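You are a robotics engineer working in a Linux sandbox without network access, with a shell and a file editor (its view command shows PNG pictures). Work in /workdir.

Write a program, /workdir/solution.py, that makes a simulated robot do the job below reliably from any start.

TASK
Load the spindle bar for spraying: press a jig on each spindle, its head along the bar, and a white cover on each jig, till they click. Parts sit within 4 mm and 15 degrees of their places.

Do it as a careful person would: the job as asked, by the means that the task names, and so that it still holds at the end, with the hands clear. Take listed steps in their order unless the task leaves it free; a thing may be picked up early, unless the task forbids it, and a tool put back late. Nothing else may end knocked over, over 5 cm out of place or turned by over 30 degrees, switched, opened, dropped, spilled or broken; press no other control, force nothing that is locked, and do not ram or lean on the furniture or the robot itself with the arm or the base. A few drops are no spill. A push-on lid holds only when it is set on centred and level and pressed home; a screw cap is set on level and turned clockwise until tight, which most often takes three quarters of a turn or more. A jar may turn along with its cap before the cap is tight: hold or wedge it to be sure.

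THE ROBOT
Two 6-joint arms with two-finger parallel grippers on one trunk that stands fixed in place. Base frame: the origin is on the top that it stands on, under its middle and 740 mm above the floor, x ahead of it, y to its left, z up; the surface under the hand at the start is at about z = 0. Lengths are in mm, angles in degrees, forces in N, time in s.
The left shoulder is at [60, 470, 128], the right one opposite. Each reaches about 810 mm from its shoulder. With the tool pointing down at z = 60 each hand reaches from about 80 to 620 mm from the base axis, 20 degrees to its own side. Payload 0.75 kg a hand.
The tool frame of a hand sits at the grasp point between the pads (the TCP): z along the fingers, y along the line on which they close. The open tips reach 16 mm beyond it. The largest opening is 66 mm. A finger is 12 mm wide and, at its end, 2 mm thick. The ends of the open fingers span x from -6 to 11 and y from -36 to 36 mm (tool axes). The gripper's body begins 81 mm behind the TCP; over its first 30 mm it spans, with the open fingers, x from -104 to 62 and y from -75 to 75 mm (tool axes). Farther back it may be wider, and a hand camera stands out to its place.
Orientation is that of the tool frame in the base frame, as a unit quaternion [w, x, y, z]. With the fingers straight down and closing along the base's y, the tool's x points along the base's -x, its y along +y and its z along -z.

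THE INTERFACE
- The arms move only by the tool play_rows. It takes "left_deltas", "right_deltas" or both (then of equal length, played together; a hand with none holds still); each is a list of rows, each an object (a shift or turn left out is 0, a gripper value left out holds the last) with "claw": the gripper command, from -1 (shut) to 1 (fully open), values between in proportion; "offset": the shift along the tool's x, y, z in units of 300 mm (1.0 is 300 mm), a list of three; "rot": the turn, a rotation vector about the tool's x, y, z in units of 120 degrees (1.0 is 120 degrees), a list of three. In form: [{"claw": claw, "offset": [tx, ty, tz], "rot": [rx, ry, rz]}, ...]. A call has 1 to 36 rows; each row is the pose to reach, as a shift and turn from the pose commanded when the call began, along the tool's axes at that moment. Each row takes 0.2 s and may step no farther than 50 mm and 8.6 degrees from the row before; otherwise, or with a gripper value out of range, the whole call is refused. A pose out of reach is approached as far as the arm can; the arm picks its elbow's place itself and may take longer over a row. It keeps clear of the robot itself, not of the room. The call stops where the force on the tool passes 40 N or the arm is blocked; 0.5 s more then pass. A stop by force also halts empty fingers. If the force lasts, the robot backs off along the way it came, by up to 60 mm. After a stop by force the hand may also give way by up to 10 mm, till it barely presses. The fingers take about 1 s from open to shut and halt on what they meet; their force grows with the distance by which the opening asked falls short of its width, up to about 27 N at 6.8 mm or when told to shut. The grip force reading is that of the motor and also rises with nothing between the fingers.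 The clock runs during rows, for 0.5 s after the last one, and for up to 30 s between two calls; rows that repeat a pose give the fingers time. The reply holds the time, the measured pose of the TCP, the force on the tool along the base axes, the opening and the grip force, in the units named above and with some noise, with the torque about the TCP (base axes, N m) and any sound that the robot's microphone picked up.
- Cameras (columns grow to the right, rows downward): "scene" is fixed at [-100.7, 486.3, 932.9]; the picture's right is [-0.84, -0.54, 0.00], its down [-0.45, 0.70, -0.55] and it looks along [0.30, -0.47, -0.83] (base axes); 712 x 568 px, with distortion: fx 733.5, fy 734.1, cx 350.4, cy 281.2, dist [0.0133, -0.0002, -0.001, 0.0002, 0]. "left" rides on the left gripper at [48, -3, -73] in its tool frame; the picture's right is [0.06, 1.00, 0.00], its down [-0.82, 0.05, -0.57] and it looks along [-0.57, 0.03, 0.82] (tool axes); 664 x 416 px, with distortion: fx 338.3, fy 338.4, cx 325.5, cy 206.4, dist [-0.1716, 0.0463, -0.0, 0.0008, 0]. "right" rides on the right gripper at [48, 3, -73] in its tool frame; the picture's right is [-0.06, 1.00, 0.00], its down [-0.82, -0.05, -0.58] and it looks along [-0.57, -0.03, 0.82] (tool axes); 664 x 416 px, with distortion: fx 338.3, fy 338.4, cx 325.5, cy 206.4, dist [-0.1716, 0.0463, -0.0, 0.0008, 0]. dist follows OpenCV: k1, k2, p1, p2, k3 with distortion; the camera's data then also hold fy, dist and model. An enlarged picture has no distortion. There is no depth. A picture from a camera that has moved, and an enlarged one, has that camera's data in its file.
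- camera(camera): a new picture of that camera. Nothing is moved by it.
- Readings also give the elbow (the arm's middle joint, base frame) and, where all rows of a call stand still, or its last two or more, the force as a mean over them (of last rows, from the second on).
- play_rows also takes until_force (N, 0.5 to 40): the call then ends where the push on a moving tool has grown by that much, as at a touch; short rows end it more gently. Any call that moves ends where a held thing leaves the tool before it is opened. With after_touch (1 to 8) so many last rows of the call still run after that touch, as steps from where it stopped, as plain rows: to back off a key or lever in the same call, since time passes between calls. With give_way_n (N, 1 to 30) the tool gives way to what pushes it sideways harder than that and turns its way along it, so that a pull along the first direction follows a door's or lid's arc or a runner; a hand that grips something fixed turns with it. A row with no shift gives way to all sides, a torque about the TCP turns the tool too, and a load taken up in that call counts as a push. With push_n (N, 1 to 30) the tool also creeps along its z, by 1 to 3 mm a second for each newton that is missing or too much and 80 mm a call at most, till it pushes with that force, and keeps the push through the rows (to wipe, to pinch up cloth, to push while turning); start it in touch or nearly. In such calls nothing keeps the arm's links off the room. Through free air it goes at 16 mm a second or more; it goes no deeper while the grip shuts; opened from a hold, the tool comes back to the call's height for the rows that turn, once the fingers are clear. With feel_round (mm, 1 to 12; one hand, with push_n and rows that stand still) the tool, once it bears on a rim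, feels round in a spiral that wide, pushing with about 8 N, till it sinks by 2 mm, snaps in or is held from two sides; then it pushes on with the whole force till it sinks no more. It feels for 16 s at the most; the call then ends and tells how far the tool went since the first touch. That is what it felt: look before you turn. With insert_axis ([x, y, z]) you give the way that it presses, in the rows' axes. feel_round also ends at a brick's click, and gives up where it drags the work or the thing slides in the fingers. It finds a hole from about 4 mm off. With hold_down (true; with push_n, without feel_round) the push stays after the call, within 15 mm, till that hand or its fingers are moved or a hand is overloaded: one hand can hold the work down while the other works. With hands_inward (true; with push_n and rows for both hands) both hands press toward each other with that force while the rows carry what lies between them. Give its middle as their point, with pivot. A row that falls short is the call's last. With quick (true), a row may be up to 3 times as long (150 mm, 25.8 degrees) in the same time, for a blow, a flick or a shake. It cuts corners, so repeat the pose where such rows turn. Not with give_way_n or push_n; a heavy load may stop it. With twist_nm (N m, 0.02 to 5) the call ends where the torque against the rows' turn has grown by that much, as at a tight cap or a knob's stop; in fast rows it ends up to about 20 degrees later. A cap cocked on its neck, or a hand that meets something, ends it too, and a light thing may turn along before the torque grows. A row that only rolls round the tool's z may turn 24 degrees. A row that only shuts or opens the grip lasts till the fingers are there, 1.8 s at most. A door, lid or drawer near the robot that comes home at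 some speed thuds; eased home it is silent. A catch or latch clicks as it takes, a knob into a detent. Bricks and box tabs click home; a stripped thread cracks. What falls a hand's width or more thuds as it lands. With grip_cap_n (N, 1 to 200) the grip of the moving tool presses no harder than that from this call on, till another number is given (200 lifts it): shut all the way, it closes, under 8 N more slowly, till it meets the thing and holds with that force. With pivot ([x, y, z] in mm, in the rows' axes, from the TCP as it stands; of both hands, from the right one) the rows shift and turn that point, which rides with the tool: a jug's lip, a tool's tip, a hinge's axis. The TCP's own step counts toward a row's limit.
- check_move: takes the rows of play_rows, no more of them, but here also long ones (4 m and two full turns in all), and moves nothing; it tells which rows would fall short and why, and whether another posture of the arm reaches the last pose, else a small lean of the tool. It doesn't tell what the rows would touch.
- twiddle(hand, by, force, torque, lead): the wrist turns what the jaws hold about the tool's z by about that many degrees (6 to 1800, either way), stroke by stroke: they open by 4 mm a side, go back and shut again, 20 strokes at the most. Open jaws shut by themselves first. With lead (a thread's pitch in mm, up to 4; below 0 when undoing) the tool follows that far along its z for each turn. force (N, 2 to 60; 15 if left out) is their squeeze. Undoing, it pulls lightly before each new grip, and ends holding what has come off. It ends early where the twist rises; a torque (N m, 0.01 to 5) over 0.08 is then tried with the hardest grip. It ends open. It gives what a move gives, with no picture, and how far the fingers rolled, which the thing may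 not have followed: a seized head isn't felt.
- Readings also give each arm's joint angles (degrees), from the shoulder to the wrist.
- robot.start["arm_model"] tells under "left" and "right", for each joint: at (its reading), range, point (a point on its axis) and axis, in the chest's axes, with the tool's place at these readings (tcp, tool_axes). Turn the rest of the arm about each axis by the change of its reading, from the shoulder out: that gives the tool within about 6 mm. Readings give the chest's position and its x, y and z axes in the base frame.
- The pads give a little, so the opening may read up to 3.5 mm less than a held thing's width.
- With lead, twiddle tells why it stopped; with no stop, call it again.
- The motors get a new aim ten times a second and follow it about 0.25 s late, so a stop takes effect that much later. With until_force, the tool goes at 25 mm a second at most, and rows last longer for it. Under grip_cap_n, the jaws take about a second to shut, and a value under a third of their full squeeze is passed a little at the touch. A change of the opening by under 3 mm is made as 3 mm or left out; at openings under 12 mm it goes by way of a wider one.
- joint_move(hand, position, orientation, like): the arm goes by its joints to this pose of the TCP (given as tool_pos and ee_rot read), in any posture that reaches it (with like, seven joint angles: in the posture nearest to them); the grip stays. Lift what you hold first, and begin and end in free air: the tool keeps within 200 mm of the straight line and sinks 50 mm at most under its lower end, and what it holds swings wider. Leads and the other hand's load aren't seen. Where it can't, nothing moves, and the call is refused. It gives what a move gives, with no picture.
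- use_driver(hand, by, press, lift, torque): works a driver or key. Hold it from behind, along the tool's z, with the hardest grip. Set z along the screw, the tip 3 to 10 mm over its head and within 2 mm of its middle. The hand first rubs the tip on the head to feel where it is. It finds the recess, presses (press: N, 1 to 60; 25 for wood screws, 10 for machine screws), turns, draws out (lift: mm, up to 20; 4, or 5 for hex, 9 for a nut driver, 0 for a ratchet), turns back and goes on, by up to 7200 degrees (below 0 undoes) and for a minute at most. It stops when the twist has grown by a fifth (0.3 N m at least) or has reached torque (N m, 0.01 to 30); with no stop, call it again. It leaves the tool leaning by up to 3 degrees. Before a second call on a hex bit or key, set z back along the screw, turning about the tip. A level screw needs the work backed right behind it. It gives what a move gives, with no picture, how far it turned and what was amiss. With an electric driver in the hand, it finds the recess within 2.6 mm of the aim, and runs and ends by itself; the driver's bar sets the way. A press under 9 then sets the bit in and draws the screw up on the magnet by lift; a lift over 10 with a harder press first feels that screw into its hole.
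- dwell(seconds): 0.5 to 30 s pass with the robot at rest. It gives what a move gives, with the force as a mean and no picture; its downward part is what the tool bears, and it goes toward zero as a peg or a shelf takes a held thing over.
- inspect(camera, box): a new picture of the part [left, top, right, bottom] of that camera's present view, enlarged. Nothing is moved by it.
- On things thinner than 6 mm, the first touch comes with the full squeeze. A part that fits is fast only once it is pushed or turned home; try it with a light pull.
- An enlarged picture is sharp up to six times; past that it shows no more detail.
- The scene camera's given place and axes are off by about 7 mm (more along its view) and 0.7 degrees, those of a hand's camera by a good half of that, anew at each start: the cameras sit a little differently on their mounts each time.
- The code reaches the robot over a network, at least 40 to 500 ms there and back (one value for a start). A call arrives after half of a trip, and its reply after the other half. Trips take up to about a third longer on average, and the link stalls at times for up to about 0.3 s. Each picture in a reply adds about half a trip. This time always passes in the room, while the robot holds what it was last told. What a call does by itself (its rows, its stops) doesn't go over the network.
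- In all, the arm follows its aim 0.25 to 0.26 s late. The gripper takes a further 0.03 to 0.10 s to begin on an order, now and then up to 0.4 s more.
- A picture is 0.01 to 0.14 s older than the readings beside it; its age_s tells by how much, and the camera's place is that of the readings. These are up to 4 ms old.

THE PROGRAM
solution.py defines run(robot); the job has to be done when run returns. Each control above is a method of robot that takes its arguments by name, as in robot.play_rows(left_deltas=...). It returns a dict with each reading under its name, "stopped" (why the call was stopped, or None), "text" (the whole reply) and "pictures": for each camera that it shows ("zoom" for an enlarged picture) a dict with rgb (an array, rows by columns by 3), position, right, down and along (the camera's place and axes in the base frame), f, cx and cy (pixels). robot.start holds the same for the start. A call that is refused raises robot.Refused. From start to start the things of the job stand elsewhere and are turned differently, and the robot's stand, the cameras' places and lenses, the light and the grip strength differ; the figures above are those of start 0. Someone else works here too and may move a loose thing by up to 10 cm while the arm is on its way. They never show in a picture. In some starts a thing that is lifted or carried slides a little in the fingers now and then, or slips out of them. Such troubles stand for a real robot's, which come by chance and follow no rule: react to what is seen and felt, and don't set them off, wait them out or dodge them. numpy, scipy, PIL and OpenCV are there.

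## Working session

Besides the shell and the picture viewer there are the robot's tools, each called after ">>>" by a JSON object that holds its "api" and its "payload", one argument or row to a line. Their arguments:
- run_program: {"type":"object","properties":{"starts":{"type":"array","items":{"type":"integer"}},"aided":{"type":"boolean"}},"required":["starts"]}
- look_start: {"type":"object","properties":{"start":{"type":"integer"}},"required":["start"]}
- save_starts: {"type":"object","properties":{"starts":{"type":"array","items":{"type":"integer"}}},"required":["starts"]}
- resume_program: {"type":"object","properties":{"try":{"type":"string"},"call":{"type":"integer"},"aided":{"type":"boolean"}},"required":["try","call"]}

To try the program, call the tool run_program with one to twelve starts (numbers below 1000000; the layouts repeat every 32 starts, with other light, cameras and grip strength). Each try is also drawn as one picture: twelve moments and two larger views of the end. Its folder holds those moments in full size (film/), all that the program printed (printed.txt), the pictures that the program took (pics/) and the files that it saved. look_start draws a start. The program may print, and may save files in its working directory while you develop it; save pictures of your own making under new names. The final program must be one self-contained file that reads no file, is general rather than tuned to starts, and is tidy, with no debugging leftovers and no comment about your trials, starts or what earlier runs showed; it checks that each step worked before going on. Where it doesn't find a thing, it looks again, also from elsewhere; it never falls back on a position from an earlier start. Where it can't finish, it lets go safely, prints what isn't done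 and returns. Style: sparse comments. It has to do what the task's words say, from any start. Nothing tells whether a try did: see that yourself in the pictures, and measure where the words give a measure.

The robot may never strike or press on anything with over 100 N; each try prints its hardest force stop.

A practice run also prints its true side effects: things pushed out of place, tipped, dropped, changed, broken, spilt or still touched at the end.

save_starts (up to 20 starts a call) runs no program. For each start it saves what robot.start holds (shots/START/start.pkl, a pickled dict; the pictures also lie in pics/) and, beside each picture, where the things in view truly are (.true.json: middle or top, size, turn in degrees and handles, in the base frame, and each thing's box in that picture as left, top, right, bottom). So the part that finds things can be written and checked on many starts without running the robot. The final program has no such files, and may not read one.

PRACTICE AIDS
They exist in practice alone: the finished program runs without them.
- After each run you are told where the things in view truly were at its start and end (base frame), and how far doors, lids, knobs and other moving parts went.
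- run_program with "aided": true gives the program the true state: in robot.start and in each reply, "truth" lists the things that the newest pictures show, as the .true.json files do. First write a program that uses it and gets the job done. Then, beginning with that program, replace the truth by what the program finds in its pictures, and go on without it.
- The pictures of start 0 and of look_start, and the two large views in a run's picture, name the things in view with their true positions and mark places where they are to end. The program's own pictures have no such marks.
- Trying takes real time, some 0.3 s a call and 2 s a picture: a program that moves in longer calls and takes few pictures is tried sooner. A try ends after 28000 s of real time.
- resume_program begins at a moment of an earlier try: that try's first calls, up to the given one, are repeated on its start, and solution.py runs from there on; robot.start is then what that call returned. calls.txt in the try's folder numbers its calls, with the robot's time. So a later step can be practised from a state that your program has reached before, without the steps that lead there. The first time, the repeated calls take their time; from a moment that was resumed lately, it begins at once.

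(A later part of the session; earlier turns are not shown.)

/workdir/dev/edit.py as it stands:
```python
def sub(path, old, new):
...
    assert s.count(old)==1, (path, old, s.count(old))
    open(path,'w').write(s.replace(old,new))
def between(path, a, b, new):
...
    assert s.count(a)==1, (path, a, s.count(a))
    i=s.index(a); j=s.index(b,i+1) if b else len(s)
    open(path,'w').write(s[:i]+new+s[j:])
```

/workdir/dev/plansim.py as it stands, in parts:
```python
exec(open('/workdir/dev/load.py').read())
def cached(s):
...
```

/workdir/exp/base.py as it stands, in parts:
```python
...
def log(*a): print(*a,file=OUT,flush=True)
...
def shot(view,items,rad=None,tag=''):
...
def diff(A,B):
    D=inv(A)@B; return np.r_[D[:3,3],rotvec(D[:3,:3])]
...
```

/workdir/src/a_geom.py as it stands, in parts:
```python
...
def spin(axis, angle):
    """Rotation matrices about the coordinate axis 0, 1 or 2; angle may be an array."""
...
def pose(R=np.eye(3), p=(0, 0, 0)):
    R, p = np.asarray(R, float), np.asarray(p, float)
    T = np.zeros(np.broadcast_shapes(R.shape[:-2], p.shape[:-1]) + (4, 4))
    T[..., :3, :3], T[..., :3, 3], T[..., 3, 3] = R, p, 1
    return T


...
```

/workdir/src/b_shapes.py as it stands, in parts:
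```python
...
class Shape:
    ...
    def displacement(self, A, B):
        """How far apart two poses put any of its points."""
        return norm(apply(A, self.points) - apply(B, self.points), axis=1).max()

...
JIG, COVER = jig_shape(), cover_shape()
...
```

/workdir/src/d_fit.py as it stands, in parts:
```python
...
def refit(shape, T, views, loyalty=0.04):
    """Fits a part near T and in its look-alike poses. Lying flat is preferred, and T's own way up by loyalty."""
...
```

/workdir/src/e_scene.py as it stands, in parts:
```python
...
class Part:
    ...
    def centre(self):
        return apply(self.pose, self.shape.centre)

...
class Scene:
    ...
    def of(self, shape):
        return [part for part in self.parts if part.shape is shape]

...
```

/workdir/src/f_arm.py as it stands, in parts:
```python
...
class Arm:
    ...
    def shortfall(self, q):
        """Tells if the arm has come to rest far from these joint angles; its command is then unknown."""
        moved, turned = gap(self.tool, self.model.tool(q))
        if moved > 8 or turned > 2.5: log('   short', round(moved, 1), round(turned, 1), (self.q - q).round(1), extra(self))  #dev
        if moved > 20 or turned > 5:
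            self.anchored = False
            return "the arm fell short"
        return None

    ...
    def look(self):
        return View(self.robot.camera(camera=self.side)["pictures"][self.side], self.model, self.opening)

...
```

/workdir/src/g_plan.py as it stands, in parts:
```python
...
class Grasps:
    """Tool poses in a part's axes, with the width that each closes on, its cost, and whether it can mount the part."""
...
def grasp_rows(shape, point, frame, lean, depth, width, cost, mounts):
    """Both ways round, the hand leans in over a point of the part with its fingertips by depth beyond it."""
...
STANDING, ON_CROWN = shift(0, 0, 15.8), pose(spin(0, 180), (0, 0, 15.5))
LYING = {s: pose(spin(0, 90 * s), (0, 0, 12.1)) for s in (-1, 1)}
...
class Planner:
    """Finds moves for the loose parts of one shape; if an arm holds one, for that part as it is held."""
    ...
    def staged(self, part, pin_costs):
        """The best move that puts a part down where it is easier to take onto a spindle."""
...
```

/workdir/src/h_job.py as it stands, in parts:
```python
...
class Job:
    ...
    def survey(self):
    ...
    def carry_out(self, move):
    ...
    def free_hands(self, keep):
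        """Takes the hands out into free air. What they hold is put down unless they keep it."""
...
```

```bash
cd /workdir && cat src/d_fit.py
```

```text
# ---------------------------------------------------------------- finding things

GREEN, ORANGE, GREY, DARK, WHITE, PALE = range(6)


def ramp(value, zero, one):
    return np.clip((value - zero) / (one - zero), 0, 1)


def redness(rgb):
    return (rgb[..., 0] - rgb[..., 1]) / (rgb[..., 0] + rgb[..., 1] + 16)


def colour_classes(view):
    """How much each pixel belongs to each colour; the table's green is the reference."""
    rgb = cv2.GaussianBlur(view.rgb.astype(np.float32), (0, 0), 0.7)
    chroma, green, blue = redness(rgb), rgb[..., 1], rgb[..., 2]
    table = (chroma < -0.24) & (green > blue) & (view.free > 0)
    level, tint = (float(np.median(a[table])) for a in (green, chroma)) if table.sum() > 3000 else (120, -0.31)
    light = rgb.mean(2) / level
    greens, oranges = ramp(chroma, -0.11, -0.2), ramp(chroma, 0.03, 0.13)
    neutral = 1 - greens - oranges
    darks, whites = neutral * ramp(light, 0.8, 0.55), neutral * ramp(light, 1.2, 1.5)
    pale = ramp(chroma, tint + 0.02, tint + 0.08) * ramp(chroma, -0.06, -0.13) * ramp(light, 0.7, 0.85)
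    return np.dstack([greens, oranges, neutral - darks - whites, darks, whites, pale])


class Volume:
    """For each cell of a box, the mean colour classes that the views see through it."""

    def __init__(self, views, low, high, cell=3.0):
        self.low, self.cell = np.array(low, float), cell
        nx, ny, nz = self.size = np.ceil((np.array(high) - self.low) / cell).astype(int) + 1
        total = np.zeros((2, nz, nx, ny, 4), np.float32)
        for view in views:
            free = view.free.astype(np.float32)[..., None]
            layers = np.split(np.dstack([colour_classes(view) * free, free, free]), 2, axis=2)
            K = np.array([[view.model.f, 0, view.model.centre[0]], [0, view.model.f, view.model.centre[1]], [0, 0, 1]])
            P = K @ (view.from_base @ shift(self.low))[:3] * [cell, cell, cell, 1]
            depth = P[2, 0] * np.arange(nx)[:, None] + P[2, 1] * np.arange(ny) + P[2, 3]
            for k in range(nz):
                H = np.c_[P[:, 1], P[:, 0], P[:, 3] + k * P[:, 2]]
                ahead = depth + k * P[2, 2]
                weight = ((ahead > 40) / (ahead ** 2 + 250 ** 2) * 250 ** 2).astype(np.float32)[..., None]
                for half, layer in zip(total, layers):
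                    half[k] += weight * cv2.warpPerspective(layer, H, (ny, nx), flags=cv2.INTER_LINEAR | cv2.WARP_INVERSE_MAP)
        self.seen = np.moveaxis(total[1, ..., 3], 0, 2).copy()
        self.colours = [np.moveaxis(total[k // 4, ..., k % 4], 0, 2) / (self.seen + 0.1) for k in range(6)]

    def centres(self, index):
        return self.low + self.cell * index

    def erase(self, colour, near):
        """Takes a colour out of the cells for which near(points) holds."""
        index = np.argwhere(self.colours[colour] > 0.15)
        self.colours[colour][tuple(index[near(self.centres(index))].T)] = 0

    def search(self, template, seeds, rotations, count):
        """The best distinct poses of a template, a list of (points, weights by colour)."""
        pad = int(max(norm(points, axis=1).max() for points, _ in template) / self.cell) + 2
        reach = np.array([pad, pad, pad if len(rotations) > len(YAWS) else 16])
        low, high = seeds.min(0) - reach, seeds.max(0) + reach + 1
        crop = tuple(slice(max(a, 0), b) for a, b in zip(low, high))
        margins = np.c_[np.maximum(-low, 0), np.maximum(high - self.size, 0)]
        strides = np.array([(high - low)[1] * (high - low)[2], (high - low)[2], 1])
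        origins = ((seeds - low) @ strides).astype(np.int32)
        score = np.zeros((len(rotations), len(seeds)), np.float32)
        for points, weights in template:
            field = np.pad(sum(w * self.colours[colour][crop] for colour, w in weights.items()), margins, "edge").ravel()
            offsets = (np.rint(points @ rotations.swapaxes(1, 2) / self.cell) @ strides).astype(np.int32)
            for row, offset in zip(score, offsets):
                row += field[offset[:, None] + origins].mean(0)
        sample_size = min(4000, score.size - 1)
        rotation, seed = np.nonzero(score >= np.partition(score.ravel(), -sample_size)[-sample_size])
        order = np.argsort(-score[rotation, seed])
        poses, found = pose(rotations[rotation[order]], self.centres(seeds[seed[order]])), []
        while len(poses) and len(found) < count:
            found.append(poses[0])
            moved, turned = gap(poses, poses[0])
            poses = poses[moved / 14 + turned / 40 > 1]
        return found


def outline(shape, T, view, limit=220):
    """Points of a shape's outline that a view shows, with the outward directions there."""
    ray = shape.edge_at - apply(inv(T), view.eye)
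    normal = np.cross(ray, shape.edge_along)
    a, b = (np.einsum("ij,ij->i", normal, side) for side in (shape.side_a, shape.side_b))
    pick = np.flatnonzero(a * b > 0)
    pick = pick[view.shows(view.project(apply(T, shape.edge_at[pick])))]
    length = np.cumsum(norm(normal[pick], axis=1) / norm(ray[pick], axis=1))
    if len(pick):
        pick = pick[np.unique(length // max(2.0, length[-1] / limit), return_index=True)[1]]
    at, ray, normal = shape.edge_at[pick], unit(ray[pick]), -np.sign(a[pick, None]) * unit(normal[pick])
    outer = np.ones(len(at), bool)
    if shape.field is not None:
        keep = ~shape.hides(at + 1.5 * normal, -ray)
        at, ray, normal = at[keep], ray[keep], normal[keep]
        outer = ~shape.hides(at + 1.5 * normal, ray)
    return apply(T, at), normal @ T[:3, :3].T, np.cross(ray, normal) @ T[:3, :3].T, outer


def edge_profiles(shape, T, view, reach):
    """Colour profiles across a shape's outline in a view."""
    at, normal, along, outer = outline(shape, T, view)
    pixels = view.project(at)
    tangent = unit(view.project(at + along) - pixels)
    across = tangent[:, ::-1] * [1, -1]
    scale = np.sum((view.project(at + normal) - pixels) * across, 1)
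    across, scale = across * np.sign(scale)[:, None], np.abs(scale) + 1e-6
    step = np.maximum(0.7, reach * scale / 9)
    line = pixels[:, None] + (step[:, None] * np.arange(-11, 12))[..., None] * across[:, None]
    profile = sum(sample(view.rgb, line + k * tangent[:, None]).astype(np.float32) for k in (-1, 0, 1)) / 3
    return at, normal, outer, scale, step, profile, view.shows(line)


def edge_candidates(profile, shown):
    """Where along each profile there are edges with no table on their inner side, and how sure each one is."""
    rise = norm(profile[:, 2:] - profile[:, :-2], axis=2) / (profile[:, 1:-1].mean(2) + 60)
    before, here, after = rise[:, :-2], rise[:, 1:-1], rise[:, 2:]
    place = np.arange(-9, 10) + 0.5 * (after - before) / np.maximum(2 * here - before - after, 1e-6)
    sure = here ** 2 / (here ** 2 + 0.1 ** 2) * (here >= before) * (here > after) * shown[:, :-4] * shown[:, 4:]
    return place, sure * ramp(redness(profile[:, :-4]), -0.26, -0.17)


def solidity(shape, T, views):
    """Falls to 0 where the table shows in the place of the shape."""
    points = apply(T, shape.points[::len(shape.points) // 100 + 1])
    pixels = [(view, view.project(points)) for view in views]
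    colours = np.vstack([sample(view.rgb, at)[view.shows(at)] for view, at in pixels]).astype(np.float32)
    return ramp(np.sum(redness(colours) < -0.2) / (len(colours) + 1), 0.35, 0.07)


LOOSE, CLOSE, UPRIGHT = (20, 20, 20, 15, 15, 15), (4, 4, 4, 3, 3, 3), (0.3, 0.3, 5, 10, 10, 3)
LIKELY, SURE, PLAIN = 0.34, 0.42, 0.52       # scores of a fit


def fit(shape, T, views, spread=LOOSE, reaches=(7, 4, 2.5)):
    """Moves a shape until its outline lies on the pictures' edges. Returns the pose and the share that does.

    spread tells how far the first guess may be off: turns about, and shifts along, the shape's own axes.
    """
    if not views:
        return T, 0.0
    middle, start = shift(shape.centre), T
    stiffness = np.diag(np.array(spread, float) ** -2)
    for reach in reaches:
        at, normal, outer, scale, step, profile, shown = (
            np.concatenate(column) for column in zip(*(edge_profiles(shape, T, view, reach) for view in views)))
        if outer.sum() < 15:
            return T, 0.0
        place, sure = edge_candidates(profile, shown)
        place = place * (step / scale)[:, None]
        arm, normal = apply(inv(T @ middle), at), normal @ T[:3, :3]
        J = np.c_[np.radians(np.cross(arm, normal)), normal]
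        so_far = inv(start @ middle) @ T @ middle
        so_far = np.r_[rotvec(so_far[:3, :3]), so_far[:3, 3]]
        noise = (0.7 / scale) ** 2 + 0.5 ** 2
        x, rows = np.zeros(6), np.arange(len(at))
        for width in reach * np.array([0.55, 0.45, 0.35, 0.28, 0.2, 0.15]):
            miss = place - (J @ x)[:, None]
            likely = sure * np.exp(-0.5 * miss ** 2 / (noise + width ** 2)[:, None])
            best = likely.argmax(1)
            weight = likely[rows, best] * np.where(outer, 0.25, 0.1) / (noise + 0.3 * width ** 2)
            x += np.linalg.solve(J.T @ (J * weight[:, None]) + stiffness,
                                 J.T @ (weight * miss[rows, best]) - stiffness @ (so_far + x))
        T = T @ middle @ pose(rot(x[:3]), x[3:]) @ inv(middle)
    agree = (sure * np.exp(-0.5 * (place - (J @ x)[:, None]) ** 2 / (1.5 * noise)[:, None])).max(1)
    score = np.average(agree, weights=np.where(outer, 1, 0.3) * np.minimum(scale, 1.5))
    return T, float(score if shape.field is None else score * solidity(shape, T, views))


def best_views(shape, T, views, count=8):
    points = apply(T, shape.points[::len(shape.points) // 60])
    merit = [view.shows(view.project(points)).mean() ** 2 / np.median(norm(points - view.eye, axis=1)) for view in views]
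    return [views[k] for k in np.argsort(merit)[::-1][:count] if merit[k] > 0.1 * max(merit)]


def rim(x, y, z):
    return refine(box_sides((-x, x), (-y, y), (z, z)), max(x, y) / 6)[0]


def all_rotations(directions=240, rolls=16):
    k = np.arange(directions) + 0.5
    tilts = spin(2, 137.508 * k) @ spin(1, np.degrees(np.arccos(1 - 2 * k / directions)))
    return (tilts[:, None] @ spin(2, np.arange(rolls) * 360 / rolls)).reshape(-1, 3, 3)


ROTATIONS, YAWS = all_rotations(), spin(2, np.arange(0, 360, 2))

BAR.template = [(grid(np.linspace(-268, 268, 15), [-18, 0, 18], [16]), {GREY: 1, PALE: -1}),
                (rim(283, 33, 16), {GREY: -1}), (grid(PINS, [0], [24, 36]), {DARK: 1})]
RACK.template = [(rim(128, 14, 30), {WHITE: 1}), (rim(142, 27, 30), {WHITE: -1}), (grid(HOLES, [0], [30]), {DARK: 0.5})]
TRAY.template = [(rim(82, 60, 7), {PALE: 1}), (rim(95, 73, 7), {PALE: -1})]
LEAFLET.template = [(grid(np.linspace(-203, 203, 15), [-7, -30], [3]), {WHITE: 1, GREEN: -0.5}),
                    (grid(np.linspace(-203, 203, 15), [6], [0]), {WHITE: -1, GREEN: 0.5}),
                    (grid([-204, 204], [-6, -12], [0]), {GREEN: -0.5}), (grid([-217, 217], [-4, -10], [0]), {GREEN: 0.5})]

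# A part's template is centred on its anchor, a point that shows its colour from all sides.
JIG.colour, JIG.anchor, JIG.halo, JIG.flatness = ORANGE, np.array([0, 4.7, 55]), 8, 0.02
JIG.template = [(grid([0], [0], [3, 9, 15, 21, 27]), {DARK: 1, GREY: 0.4}),
                (np.array([(0, 0, 42), (0, 2.5, 48), (0, 4.7, 55), (0, 7, 62), (0, 9, 69)]), {ORANGE: 1}),
                (grid([-27, -14, 14, 27], [9], [72]), {ORANGE: 0.6, GREY: 0.2}),
                (grid([-28, -14, 14, 28], [-6, 7], [84, 95]), {ORANGE: 0.8, GREY: 0.8}),
                (np.vstack([grid([-13, 13], [3], [45, 58]), grid([-26, 26], [8], [60]), grid([-40, 40], [4], [75, 90])]), {ORANGE: -1})]
JIG.twins = pose(spin(2, [0, 180]))
COVER.colour, COVER.anchor, COVER.halo, COVER.flatness = WHITE, np.zeros(3), 13, 0.05
COVER.template = [(np.vstack([grid([-30, -15, 0, 15, 30], [-11, 11], [-9, 6]), grid([-30, -15, 0, 15, 30], [0], [13])]), {WHITE: 1, GREY: 0.5, GREEN: -1}),
                  (np.vstack([grid([-24, 0, 24], [-20, 20], [0]), grid([-24, 0, 24], [0], [-22, 22]), grid([-43, 43], [-6, 6], [0])]), {WHITE: -1})]
COVER.twins = pose(spin(0, [0, 90, 180, 270]))


def find_fixture(shape, volume, colour, height, rises=(0,), rotations=YAWS[:90], where=None):
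    """The pose of a thing that stands on the table and shows this colour above its origin."""
    floor = int(round(-volume.low[2] / volume.cell))
    layer = ndimage.uniform_filter(volume.colours[colour][:, :, floor + int(height / volume.cell)], 5)
    if where is not None:
        layer = layer * where(volume.centres(grid(*map(range, layer.shape), [floor]))).reshape(layer.shape)
    cells = np.argwhere(layer >= max(0.35 * layer.max(), np.quantile(layer, 0.8)))
    seeds = np.vstack([np.c_[cells, np.full(len(cells), floor + rise)] for rise in rises])
    return volume.search(shape.template, seeds, rotations, 1)[0]


def nearest_rest(shape, T):
    return max(shape.rests[:, 1], key=lambda rest: rest[2, :3] @ T[2, :3])


def flatten(shape, T):
    """The nearest pose in which the part lies flat, with the spread that is left to it."""
    centre = apply(T, shape.centre)
    rest = nearest_rest(shape, T)
    up = T[:3, :3] @ rest[2, :3]
    R = rot(unit(np.cross(up, UP)) * angle_between(up, UP)) @ T[:3, :3]
    level = np.abs(rest[2, :3]) > 0.9
    return pose(R, centre - R @ shape.centre), np.r_[np.where(level, 20, 0.7), np.full(3, 10)]


def refit(shape, T, views, loyalty=0.04):
    """Fits a part near T and in its look-alike poses. Lying flat is preferred, and T's own way up by loyalty."""
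    found = []
    for twin, bonus in zip(shape.twins, (loyalty, 0, 0, 0)):
        loose, score = fit(shape, T @ twin, views)
        flat, spread = flatten(shape, loose)
        flat, flat_score = fit(shape, flat, views, spread)
        found += [(score + bonus, loose, score), (flat_score + bonus + shape.flatness, flat, flat_score)]
    return max(found, key=lambda option: option[0])[1:]


def best_fit(shape, guesses, views, spread=LOOSE, count=10):
    near = best_views(shape, guesses[0], views, count)
    return max((fit(shape, guess, near, spread) for guess in guesses), key=lambda found: found[1])


def overlap(shape, A, B):
    return np.mean(shape.distance(apply(inv(A) @ B, shape.points)) < 2.5)


def find_parts(shape, volume, views, wanted, found=()):
    """Poses and scores of loose parts, found one colour blob after the other."""
    found = list(found)
    template = [(points - shape.anchor, weights) for points, weights in shape.template]
    for _ in range(2 * (wanted - len(found)) + 6):
        blobs = ndimage.uniform_filter(volume.colours[shape.colour], 3)
        peak = np.array(np.unravel_index(blobs.argmax(), blobs.shape))
        if blobs.max() < 0.3 or sum(score > PLAIN for _, score in found) >= wanted:
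            break
        seeds = np.argwhere(blobs > 0.5 * blobs.max())
        seeds = seeds[norm(seeds - peak, axis=1) < 45 / volume.cell]
        seeds = seeds[np.argsort(-blobs[tuple(seeds.T)])[:1200:2]]
        guesses = [T @ shift(-shape.anchor) for T in volume.search(template, seeds, ROTATIONS, 10)]
        T = best_fit(shape, guesses, views, count=8)[0]
        T, score = refit(shape, T, best_views(shape, T, views, 10), 0)
        rivals = [other for other in found if overlap(shape, T, other[0]) > (0.3 if score > SURE else 0.15)]
        if score > LIKELY and all(score > other[1] + 0.02 for other in rivals):
            found = [other for other in found if all(other is not rival for rival in rivals)] + [(T, score)]
            volume.erase(shape.colour, lambda points: shape.distance(apply(inv(T), points)) < shape.halo)
        else:
            volume.erase(shape.colour, lambda points: norm(points - volume.centres(peak), axis=1) < 25)
    return sorted(found, key=lambda part: -part[1])[:wanted]
```

```bash
cd /workdir && cat src/e_scene.py; cat exp/base.py; cat build.py; cat sh.py
```

```text
# ---------------------------------------------------------------- the scene

STAND = [lathe([(50, 0), (50, 60), (35, 110), (30, 420), (0, 420)])] + [
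    lathe([(105, 0), (105, 22), (72, 22), (72, 90), (60, 170), (0, 170)], *SHOULDER[side][:2]) for side in SIDES]
WALLS = box_sides((-105, 800), (-630, 630), (0, 560))[:, [2, 3, 0, 1]]
ROOM = np.vstack([refine(sheet, 9).reshape(-1, 3) for sheet in STAND] + [refine(WALLS, 18).reshape(-1, 3)])
WORK_LOW, WORK_HIGH = (-15, -520, -9), (600, 560, 108)
HALF_TURNS = pose(spin(2, [0, 180]))


class Part:
    def __init__(self, shape, T, score, pin=None):
        self.shape, self.pose = shape, T
        self.score = score      # how well that pose fits the pictures
        self.pin = pin          # the spindle that it is on
        self.home = False       # whether it has clicked there
        self.moves = 0          # how often it has been put down
        self.presses = 0        # and pressed on

    @property
    def centre(self):
        return apply(self.pose, self.shape.centre)

    @property
    def points(self):
        return apply(self.pose, self.shape.points)

    def lay(self):
        """Puts a pose that is nearly at rest on the table exactly there, and no pose below it."""
        flat = flatten(self.shape, self.pose)[0]
        flat = raised(flat, nearest_rest(self.shape, flat)[2, 3] - flat[2, 3])
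        if np.abs(apply(flat, self.shape.points) - self.points).max() < 3.5 and apply(flat, self.shape.centre)[2] > self.centre[2] - 2:
            self.pose = flat
        self.pose = raised(self.pose, max(0, -self.points[:, 2].min()))

    def seen_at(self, T, score):
        """A mounted part that is seen to sit askew or proud counts as loose again."""
        self.score = score
        if score > SURE and min(self.shape.displacement(place, T) for place in self.pose @ HALF_TURNS) > 9:
            self.pose, self.pin, self.home = T, None, False


class Scene:
    def __init__(self):
        self.bar = self.rack = self.tray = self.leaflet = None
        self.parts = []
        self.failed = []        # tool poses at which a grasp went wrong

    def of(self, shape):
        return [part for part in self.parts if part.shape is shape]

    @property
    def loose(self):
        return [part for part in self.parts if part.pin is None]

    @property
    def mounted(self):
        return [part for part in self.parts if part.pin is not None]

    def on_pin(self, shape, pin):
        return next((part for part in self.of(shape) if part.pin == pin), None)

    def topmost(self, pin):
        return self.on_pin(COVER, pin) or self.on_pin(JIG, pin)

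    def place(self, shape, pin):
        """The pose of a jig or cover that is home on this spindle."""
        jig = self.on_pin(JIG, pin)
        seat = jig.pose if jig else self.bar @ shift(PINS[pin], 0, SEAT_HEIGHT)
        return seat if shape is JIG else seat @ shift(0, 0, COVER_HEIGHT)

    def open_pins(self, shape):
        return [pin for pin in range(6) if not self.on_pin(shape, pin)]

    def jigs_to_come(self):
        return np.vstack([np.zeros((0, 3))] + [apply(self.place(JIG, pin), JIG.points) for pin in self.open_pins(JIG)]).astype(np.float32)

    def cloud(self, *without):
        """Surface points of all that a hand must keep clear of, apart from the table."""
        points = [ROOM] + [part.points for part in self.parts if part not in without]
        if self.bar is not None:
            tent = (LEAFLET.points - LEAFLET.centre) * [1.04, 1.03, 1.02] + LEAFLET.centre
            points += [apply(self.bar, BAR.points), apply(self.rack, RACK.points), apply(self.tray, TRAY.points), apply(self.leaflet, tent)]
        return np.vstack(points).astype(np.float32)

    def behind_bar(self, points):
        return apply(inv(self.bar), points)[..., 1] * np.sign(self.bar[0, 1])

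    def find_fixtures(self, volume, views):
        self.rack = best_fit(RACK, [find_fixture(RACK, volume, WHITE, 30, (-1, 0, 1))], views, UPRIGHT, 12)[0]
        bar, score = best_fit(BAR, [find_fixture(BAR, volume, GREY, 16, (-1, 0, 1))], views, UPRIGHT, 12)
        if self.bar is None:
            self.bar = bar
        elif BAR.displacement(self.bar, bar) > 5 and score > best_fit(BAR, [self.bar], views, np.full(6, 0.2), 12)[1] + 0.1:
            for part in self.parts:
                part.pose = bar @ inv(self.bar) @ part.pose
            self.bar = bar
        self.tray = find_fixture(TRAY, volume, PALE, 7, where=lambda points: (self.behind_bar(points) < -60) & (np.abs(points[:, 1]) < 400))
        T = find_fixture(LEAFLET, volume, WHITE, 3, (0,), YAWS[YAWS[:, 0, 1] < -0.8], lambda points: self.behind_bar(points) > 20)
        self.leaflet = best_fit(LEAFLET, [T @ shift(0, y, 0) for y in (0, 7, 14)], views, UPRIGHT, 14)[0]

    def check_spindle(self, pin, views):
        """Looks for a jig and a cover on a spindle, whether they were put there or fell onto it."""
        seats = self.place(JIG, pin) @ HALF_TURNS
        jig, jig_score = best_fit(JIG, seats, views)
        cover, cover_score = best_fit(COVER, [raised(seats[0], COVER_HEIGHT + up) for up in (0, 12, 24)], views)
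        log('  spindle', pin, diff(seats[0], jig), round(jig_score, 2), diff(self.place(COVER, pin), cover), round(cover_score, 2))  #dev
        seat = seats[gap(seats, jig)[1].argmin()]
        if cover_score > jig_score:
            jig, jig_score = self.place(JIG, pin) if self.on_pin(JIG, pin) else seat, cover_score
        else:
            cover_score = 0.0
        for shape, place, T, score in ((JIG, seat, jig, jig_score), (COVER, self.place(COVER, pin), cover, cover_score)):
            if score > SURE and not self.on_pin(shape, pin):
                self.parts.append(Part(shape, place, score, pin))
            if self.on_pin(shape, pin):
                self.on_pin(shape, pin).seen_at(T, score)

    def find_loose_parts(self, volume, views):
        """Makes up six of each kind; a mounted part that wasn't seen gives way to one that is found elsewhere."""
        doubted = [part for part in self.parts if part.score < LIKELY]
        self.parts = [part for part in self.parts if part not in doubted]
        volume.erase(ORANGE, lambda points: self.in_leaflet(points, -0.3))
        volume.erase(WHITE, lambda points: self.in_leaflet(points, 0.5) | self.in_rack(points) | (points[:, 2] > 50))
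        for part, colour in itertools.product(self.parts, (ORANGE, WHITE)):
            volume.erase(colour, lambda points: part.shape.distance(apply(inv(part.pose), points)) < 13)
        for shape in (JIG, COVER):
            wanted = max(0, 6 - len(self.of(shape)))
            found = find_parts(shape, volume, views, wanted)
            if shape is COVER and sum(score > PLAIN for _, score in found) < wanted:
                self.whiten(volume, [apply(T, COVER.points) for T, score in found if score > PLAIN])
                found = find_parts(shape, volume, views, wanted, found)
            rivals = [Part(shape, *one) for one in found] + [part for part in doubted if part.shape is shape and part.score > 0.27]
            self.parts += sorted(rivals, key=lambda part: -(SURE if part.home else part.score))[:wanted]

    def whiten(self, volume, covers):
        """A cover in shadow, or with its inside up, isn't white: counts all unknown things on the table as white."""
        cloud = np.vstack([self.cloud(), *covers])
        cloud = cloud[(cloud[:, 2] < 60) & (np.abs(apply(inv(self.tray), cloud) - TRAY.centre) > TRAY.high + [1, 1, -5]).any(1)]
        things = cKDTree(cloud[:, :2])
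        volume.colours[WHITE] = sum(volume.colours[colour] for colour in (GREY, DARK, WHITE))
        volume.erase(WHITE, lambda points: (np.abs(points[:, 2] - 15) > 14) | (points[:, 0] > 560) | self.in_leaflet(points, 0.5))
        volume.erase(WHITE, lambda points: things.query(points[:, :2], distance_upper_bound=7)[0] < 7)

    def read(self, views):
        """Finds the fixtures and all parts."""
        volume = Volume(views, WORK_LOW, WORK_HIGH)
        self.parts = self.mounted
        self.find_fixtures(volume, views)
        for pin in range(6):
            self.check_spindle(pin, views)
        self.find_loose_parts(volume, views)

    def in_leaflet(self, points, slope):
        x, y, z = apply(inv(self.leaflet), points).T
        return (np.abs(x) < 212 + np.maximum(0, slope * z - 0.5 * y)) & (y < 4 + slope * z)

    def in_rack(self, points):
        x, y, z = apply(inv(self.rack), points).T
        return (np.abs(x) < np.where(z < 15, 158, 139)) & (np.abs(y) < 24) & (z < 48)

    def level(self):
        """Moves everything so that the table is at z = 0, and returns that move."""
        feet = [apply(self.bar, [x, 0, 0]) for x in (-200, 0, 200)] + [apply(self.rack, [x, 0, 0]) for x in (-100, 100)]
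        lying = [part.points for part in self.parts if abs(part.pose[2, 2]) < 0.12 and abs(part.pose[2, 0]) < 0.08]
        feet = np.array(feet + [[*points.mean(0)[:2], points[:, 2].min()] for points in lying])
        A, plane = np.c_[feet[:, :2], np.ones(len(feet))], np.array([0, 0, self.bar[2, 3]])
        for tolerance in (4, 2, 1, 1):
            weight = 1 / (1 + ((A @ plane - feet[:, 2]) / tolerance) ** 2) ** 2
            plane = np.linalg.solve(A.T @ (A * weight[:, None]) + np.diag([1e4, 1e4, 0]), A.T @ (weight * feet[:, 2]))
        move = pose(rot(np.degrees([-plane[1], plane[0], 0])), [0, 0, -plane[2]])
        self.bar, self.rack, self.leaflet = move @ self.bar, move @ self.rack, move @ self.leaflet
        for part in self.parts:
            part.pose = move @ part.pose
        return move


def table_clearance(poses, opening):
    """Height of the hand's lowest point; the gripper's body counts as 6 mm larger."""
    corners = hand_corners(opening)
    heights = poses[..., 2, :3] @ corners.T + poses[..., 2, 3:]
    return (heights - 6 * (corners[:, 2] < -60)).min(-1)


def distances(T, opening, cloud, held=None):
    """Distance of each point from the hand at T, or from a held (shape, pose in the hand)."""
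    local = apply(inv(T), cloud)
    least = np.minimum(finger_distance(local, opening), body_distance(local) - 5)
    return least if held is None else np.minimum(least, held[0].distance(apply(inv(held[1]), local)))


def clearance(T, opening, cloud, held=None, limit=15.0):
    """The least of these distances, up to the limit."""
    local = (cloud - T[:3, 3].astype(np.float32)) @ T[:3, :3].astype(np.float32)
    x, y, z = local.T
    least = limit
    near = local[(np.abs(x) < 28 + limit) & (np.abs(y) < opening / 2 + 26 + limit) & (z < 16 + limit) & (z > -73 - limit)]
    if len(near):
        least = min(least, finger_distance(near, opening).min())
    near = local[(z < limit - 64) & (z > -260) & (np.abs(y) < 81 + limit) & (np.abs(x + 22) < 91 + limit)]
    if len(near):
        least = min(least, body_distance(near).min() - 5)
    if held is not None:
        shape, in_hand = held
        near = local[(np.abs(local - apply(in_hand, shape.centre).astype(np.float32)) < shape.radius + limit).all(1)]
        if len(near):
            least = min(least, shape.distance(apply(inv(in_hand), near)).min())
    return float(least)

import pickle,glob,time
np.set_printoptions(precision=1,suppress=True,linewidth=200)
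OUT=open('log.txt','w')
def log(*a): print(*a,file=OUT,flush=True)
def cached_job(robot):
    job=Job(robot); scene=job.scene
    c=min((pickle.load(open(f,'rb')) for f in glob.glob('/workdir/cache/*.pkl')),key=lambda c:norm(np.array(c['key'])-robot.start['left_tool_pos']))
    scene.bar,scene.rack,scene.tray,scene.leaflet=c['fix']; scene.parts=[Part(JIG if j else COVER,T,sc) for (j,T),sc in zip(c['parts'],c['scores'])]
    for p in scene.parts: p.lay()
    for a in job.arms:
        a.model.level=c['level']; a.model.set_errors(c['errors'][a.side]); a.go(PARK)
    return job
def gname(T): return f"tip{np.round(apply(T,FINGER_TIP)).astype(int)} a{np.round(T[:3,2],1)} x{np.round(T[:3,0],1)}"
SHOTS=[]; DATA=[]
def shot(view,items,rad=None,tag=''):
    shape,T=items[0]; size=400
    c=view.project(apply(T,shape.centre) if rad is None else T[:3,3]); d=norm(view.eye-apply(T,shape.centre)); r=(rad or shape.radius*1.2)*view.model.f/d; k=size/(2*r)
    M=np.array([[k,0,size/2-k*c[0]],[0,k,size/2-k*c[1]]])
    im=cv2.warpAffine(np.ascontiguousarray(view.rgb[...,::-1]),M,(size,size),flags=cv2.INTER_CUBIC)
    for sh,TT in items:
        at,n,al,outer=outline(sh,TT,view,400)
        for p,o in zip(view.project(at)@M[:,:2].T+M[:,2],outer): cv2.circle(im,(int(p[0]*16),int(p[1]*16)),10,(0,255,255) if o else (255,255,0),-1,cv2.LINE_AA,4)
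    addshot(im,tag); OUT.write(f'[{len(SHOTS)-1}]')
def addshot(im,tag):
    cv2.putText(im,f'{len(SHOTS)} {tag}',(4,18),0,.55,(0,0,255),2); SHOTS.append(im)
    cv2.imwrite(f'shot{len(SHOTS)-1:03d}.jpg',im); SHOTS[-1]=None
def scenezoom(robot,X,rad=70,tag=''):
    p=robot.start['pictures']['scene']; l=apply(inv(camera_pose(p)),X); u=p['cx']+p['f']*l[0]/l[2]; v=p['cy']+p['f']*l[1]/l[2]; r=rad*p['f']/l[2]
    z=robot.inspect(camera='scene',box=[int(max(0,u-r)),int(max(0,v-r)),int(u+r),int(v+r)])['pictures']['zoom']['rgb']
    addshot(cv2.resize(np.ascontiguousarray(z[...,::-1]),(400,400),interpolation=cv2.INTER_AREA),tag)
def diff(A,B):
    D=inv(A)@B; return np.r_[D[:3,3],rotvec(D[:3,:3])]
def extra(a):
    return [l for l in a.reply['text'].split('\n') if not l.startswith(('left_','right_','chest','left joints','right joints'))]

def state(arm,goal,tag): log('  ',tag,diff(goal,arm.tool@arm.held[1]),'F',arm.force)
import sys,glob,re
final='--final' in sys.argv; files=[a for a in sys.argv[1:] if not a.startswith('--')]
parts=[open(f).read() for f in sorted(glob.glob('/workdir/src/[a-y]_*.py'))]
if final: parts=[''.join(l for l in p.splitlines(True) if not l.rstrip().endswith('#dev')) for p in parts]
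parts+=[open(f).read() for f in files]
open('/workdir/solution.py','w').write(''.join(parts))
print(sum(p.count('\n') for p in parts),'lines')
import sys,cv2,numpy as np
ims=[]
for a in sys.argv[1:]:
    d,ks=a.split(':'); r,s=d.split('/')
    for k in ks.split(','):
        for n in (range(int(k.split('-')[0]),int(k.split('-')[1])+1) if '-' in k else [int(k)]):
            im=cv2.imread(f'/workdir/runs/{int(r):03d}_start{s}/shot{n:03d}.jpg'); im=cv2.resize(im,(300,300),interpolation=cv2.INTER_AREA); cv2.putText(im,d,(4,294),0,.5,(0,0,255),2); ims.append(im)
ims+=[ims[0]*0]*(-len(ims)%5)
cv2.imwrite('/workdir/v/a.jpg',np.vstack([np.hstack(ims[k:k+5]) for k in range(0,len(ims),5)]))
```

```bash
cd /workdir && python sh.py 20/47:52-55,58-61,114-115 20/54:45-47,55-57,71-74 && echo ok
```

```text
ok
```

View /workdir/v/a.jpg

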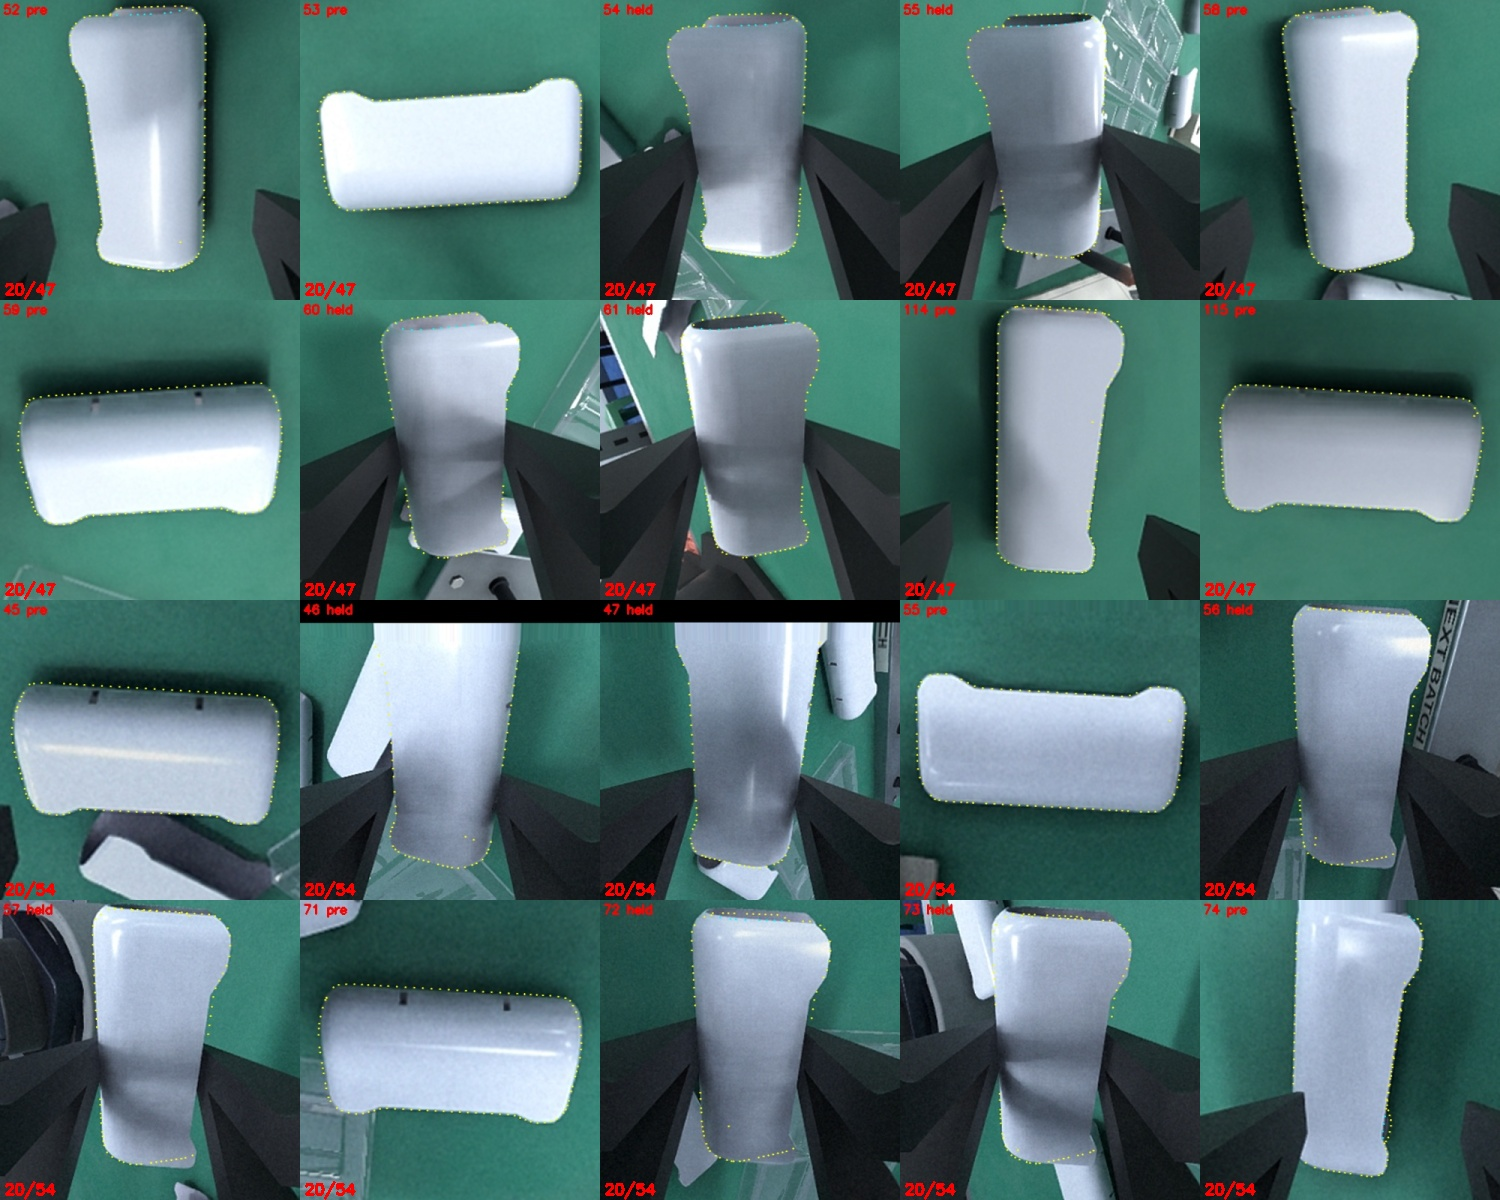

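```bash
cd /workdir && mkdir -p old/src_020 && cp src/*.py old/src_020/ && python - <<'EOF'
import sys; sys.path.insert(0,'/workdir/dev')
from edit import *
sub('src/f_arm.py','if moved > 20 or turned > 5:','if moved > 45 or turned > 9:')
EOF
cat > exp/end.py <<'EOF'

def cover_grasps():
    for x, lean in itertools.product((0, -12, 12), (-60, -45, -30, -15, 0, 15, 30, 45, 60)):
        cost = abs(x) / 8 + abs(lean) / 30
        for depth, extra in ((9, 0), (4, 1)):
            yield from grasp_rows(COVER, (x, 0, 2), spin(1, 180), lean, depth, 24.2, cost + extra, True)
            yield from grasp_rows(COVER, (x, 0, -4), np.eye(3), lean, depth, 24.2, cost + extra, False)
        for sign, (roll, depth, width, extra) in itertools.product((-1, 1), [(90, 6, 29, 0)]):
            frame = spin(0, sign * roll) @ spin(1, 180)
            yield from grasp_rows(COVER, (x, 0, 1), frame, lean, depth, width, cost + extra + abs(lean) / 20, False)
COVER.grasps = Grasps(cover_grasps())
ENDS = [pose(spin(1, s * 90), (0, 0, 36.1)) for s in (-1, 1)]
COVER.rests = np.array([[rest] * 2 for rest in (STANDING, *LYING.values(), ON_CROWN, *ENDS)])
NAMES = ['STAND', 'LIE', 'LIE', 'CROWN', 'END', 'END']

def run(robot):
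    job = Job(robot); job.survey(); scene = job.scene
    n = 0
    covers = [p for p in scene.of(COVER) if p.centre[2] < 13]
    for part in covers:
        for want in ('END', 'CROWN', 'END', 'LIE', 'END', 'STAND'):
            COVER.rest_costs = [0 if name == want else 1e4 for name in NAMES]
            part.moves = 0
            move = Planner(scene, job.arms, COVER).staged(part, np.zeros(6))
            log('WANT', want, round(move.cost, 1))
            if move.cost > 200: break
            try:
                job.carry_out(move); n += 1
                arm = move.arm
                view = arm.look()
                found, score = refit(COVER, part.pose, [view])
                log(' RESULT', want, diff(part.pose, found), round(score, 2)); shot(view, [(COVER, part.pose)], tag=want)
                if score < 0.5 or COVER.displacement(part.pose, found) > 12: break
            except Trouble as t:
                log('TROUBLE', t); job.free_hands(False); break
        if n > 14: break
EOF
python build.py exp/base.py exp/end.py
```

```text
1918 linesTraceback (most recent call last):
  File "<stdin>", line 3, in <module>
  File "/workdir/dev/edit.py", line 2, in sub
    path='/workdir/src/'+path+('' if path.endswith('.py') else '.py'); s=open(path).read()
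                                                                         ~~~~^^^^^^
FileNotFoundError: [Errno 2] No such file or directory: '/workdir/src/src/f_arm.py'
```

>>> {"api": "run_program", "payload": {
  "starts": [3,15]
}}

```text
start 3: the program ran to its end; ended at 753 s after 425 calls; force stops 0; side effects: none; picture: runs/021_start3/film.png
truly, at the start (base frame, mm): clean jig middle [257.0, 323.0, 8.0], turned 77.0 degrees; clean jig middle [302.0, 439.0, 8.0], turned 35.0 degrees; clean jig middle [138.0, 328.0, 8.0], turned 26.0 degrees; clean jig middle [124.0, 159.0, 8.0], turned 4.0 degrees; clean jig middle [335.0, 173.0, 8.0], turned -16.0 degrees; clean jig middle [187.0, 74.0, 8.0], turned -147.0 degrees; bare cover middle [272.0, -297.0, 12.0], turned 100.0 degrees; bare cover middle [97.0, -31.0, 12.0], turned 104.0 degrees; bare cover middle [192.0, -279.0, 12.0], turned -171.0 degrees; bare cover middle [340.0, -325.0, 12.0], turned 64.0 degrees; bare cover middle [46.0, -137.0, 12.0], turned -61.0 degrees; bare cover middle [202.0, -44.0, 12.0], turned 95.0 degrees; supply blister tray middle [235.0, -170.0, 8.0], turned -90.0 degrees; leaflet middle [566.0, -70.0, 133.0], turned -90.0 degrees
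truly, at the end (base frame, mm): clean jig middle [257.0, 323.0, 8.0], turned 77.0 degrees; clean jig middle [302.0, 439.0, 8.0], turned 35.0 degrees; clean jig middle [138.0, 328.0, 8.0], turned 26.0 degrees; clean jig middle [124.0, 159.0, 8.0], turned 4.0 degrees; clean jig middle [335.0, 173.0, 8.0], turned -16.0 degrees; clean jig middle [187.0, 74.0, 8.0], turned -147.0 degrees; bare cover middle [320.0, 3.0, 26.0], turned -88.0 degrees; bare cover middle [118.0, -39.0, 16.0], turned 149.0 degrees; bare cover middle [192.0, -279.0, 12.0], turned -171.0 degrees; bare cover middle [334.0, -321.0, 16.0], turned 64.0 degrees; bare cover middle [286.0, -32.0, 12.0], turned 157.0 degrees; bare cover middle [118.0, 41.0, 36.0], turned -106.0 degrees; supply blister tray middle [235.0, -170.0, 8.0], turned -90.0 degrees; scrap tray middle [350.0, 750.0, 15.0], turned -90.0 degrees

start 15: the program ran to its end; ended at 881 s after 528 calls; force stops 0; side effects: none; picture: runs/021_start15/film.png
truly, at the start (base frame, mm): clean jig middle [142.0, -24.0, 8.0], turned -166.0 degrees; clean jig middle [377.0, 300.0, 16.0], turned 118.0 degrees; clean jig middle [473.0, 413.0, 10.0], turned 140.0 degrees; clean jig middle [241.0, 288.0, 8.0], turned -167.0 degrees; clean jig middle [162.0, 157.0, 8.0], turned 38.0 degrees; clean jig middle [168.0, 294.0, 8.0], turned -169.0 degrees; bare cover middle [389.0, -227.0, 12.0], turned -86.0 degrees; bare cover middle [370.0, 21.0, 12.0], turned 101.0 degrees; bare cover middle [387.0, 133.0, 12.0], turned 79.0 degrees; bare cover middle [162.0, -163.0, 12.0], turned -166.0 degrees; bare cover middle [390.0, -329.0, 12.0], turned -35.0 degrees; bare cover middle [271.0, 30.0, 12.0], turned 41.0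 degrees; supply blister tray middle [285.0, -120.0, 8.0], turned -90.0 degrees; leaflet middle [597.0, -22.0, 133.0], turned -95.0 degrees
truly, at the end (base frame, mm):
```

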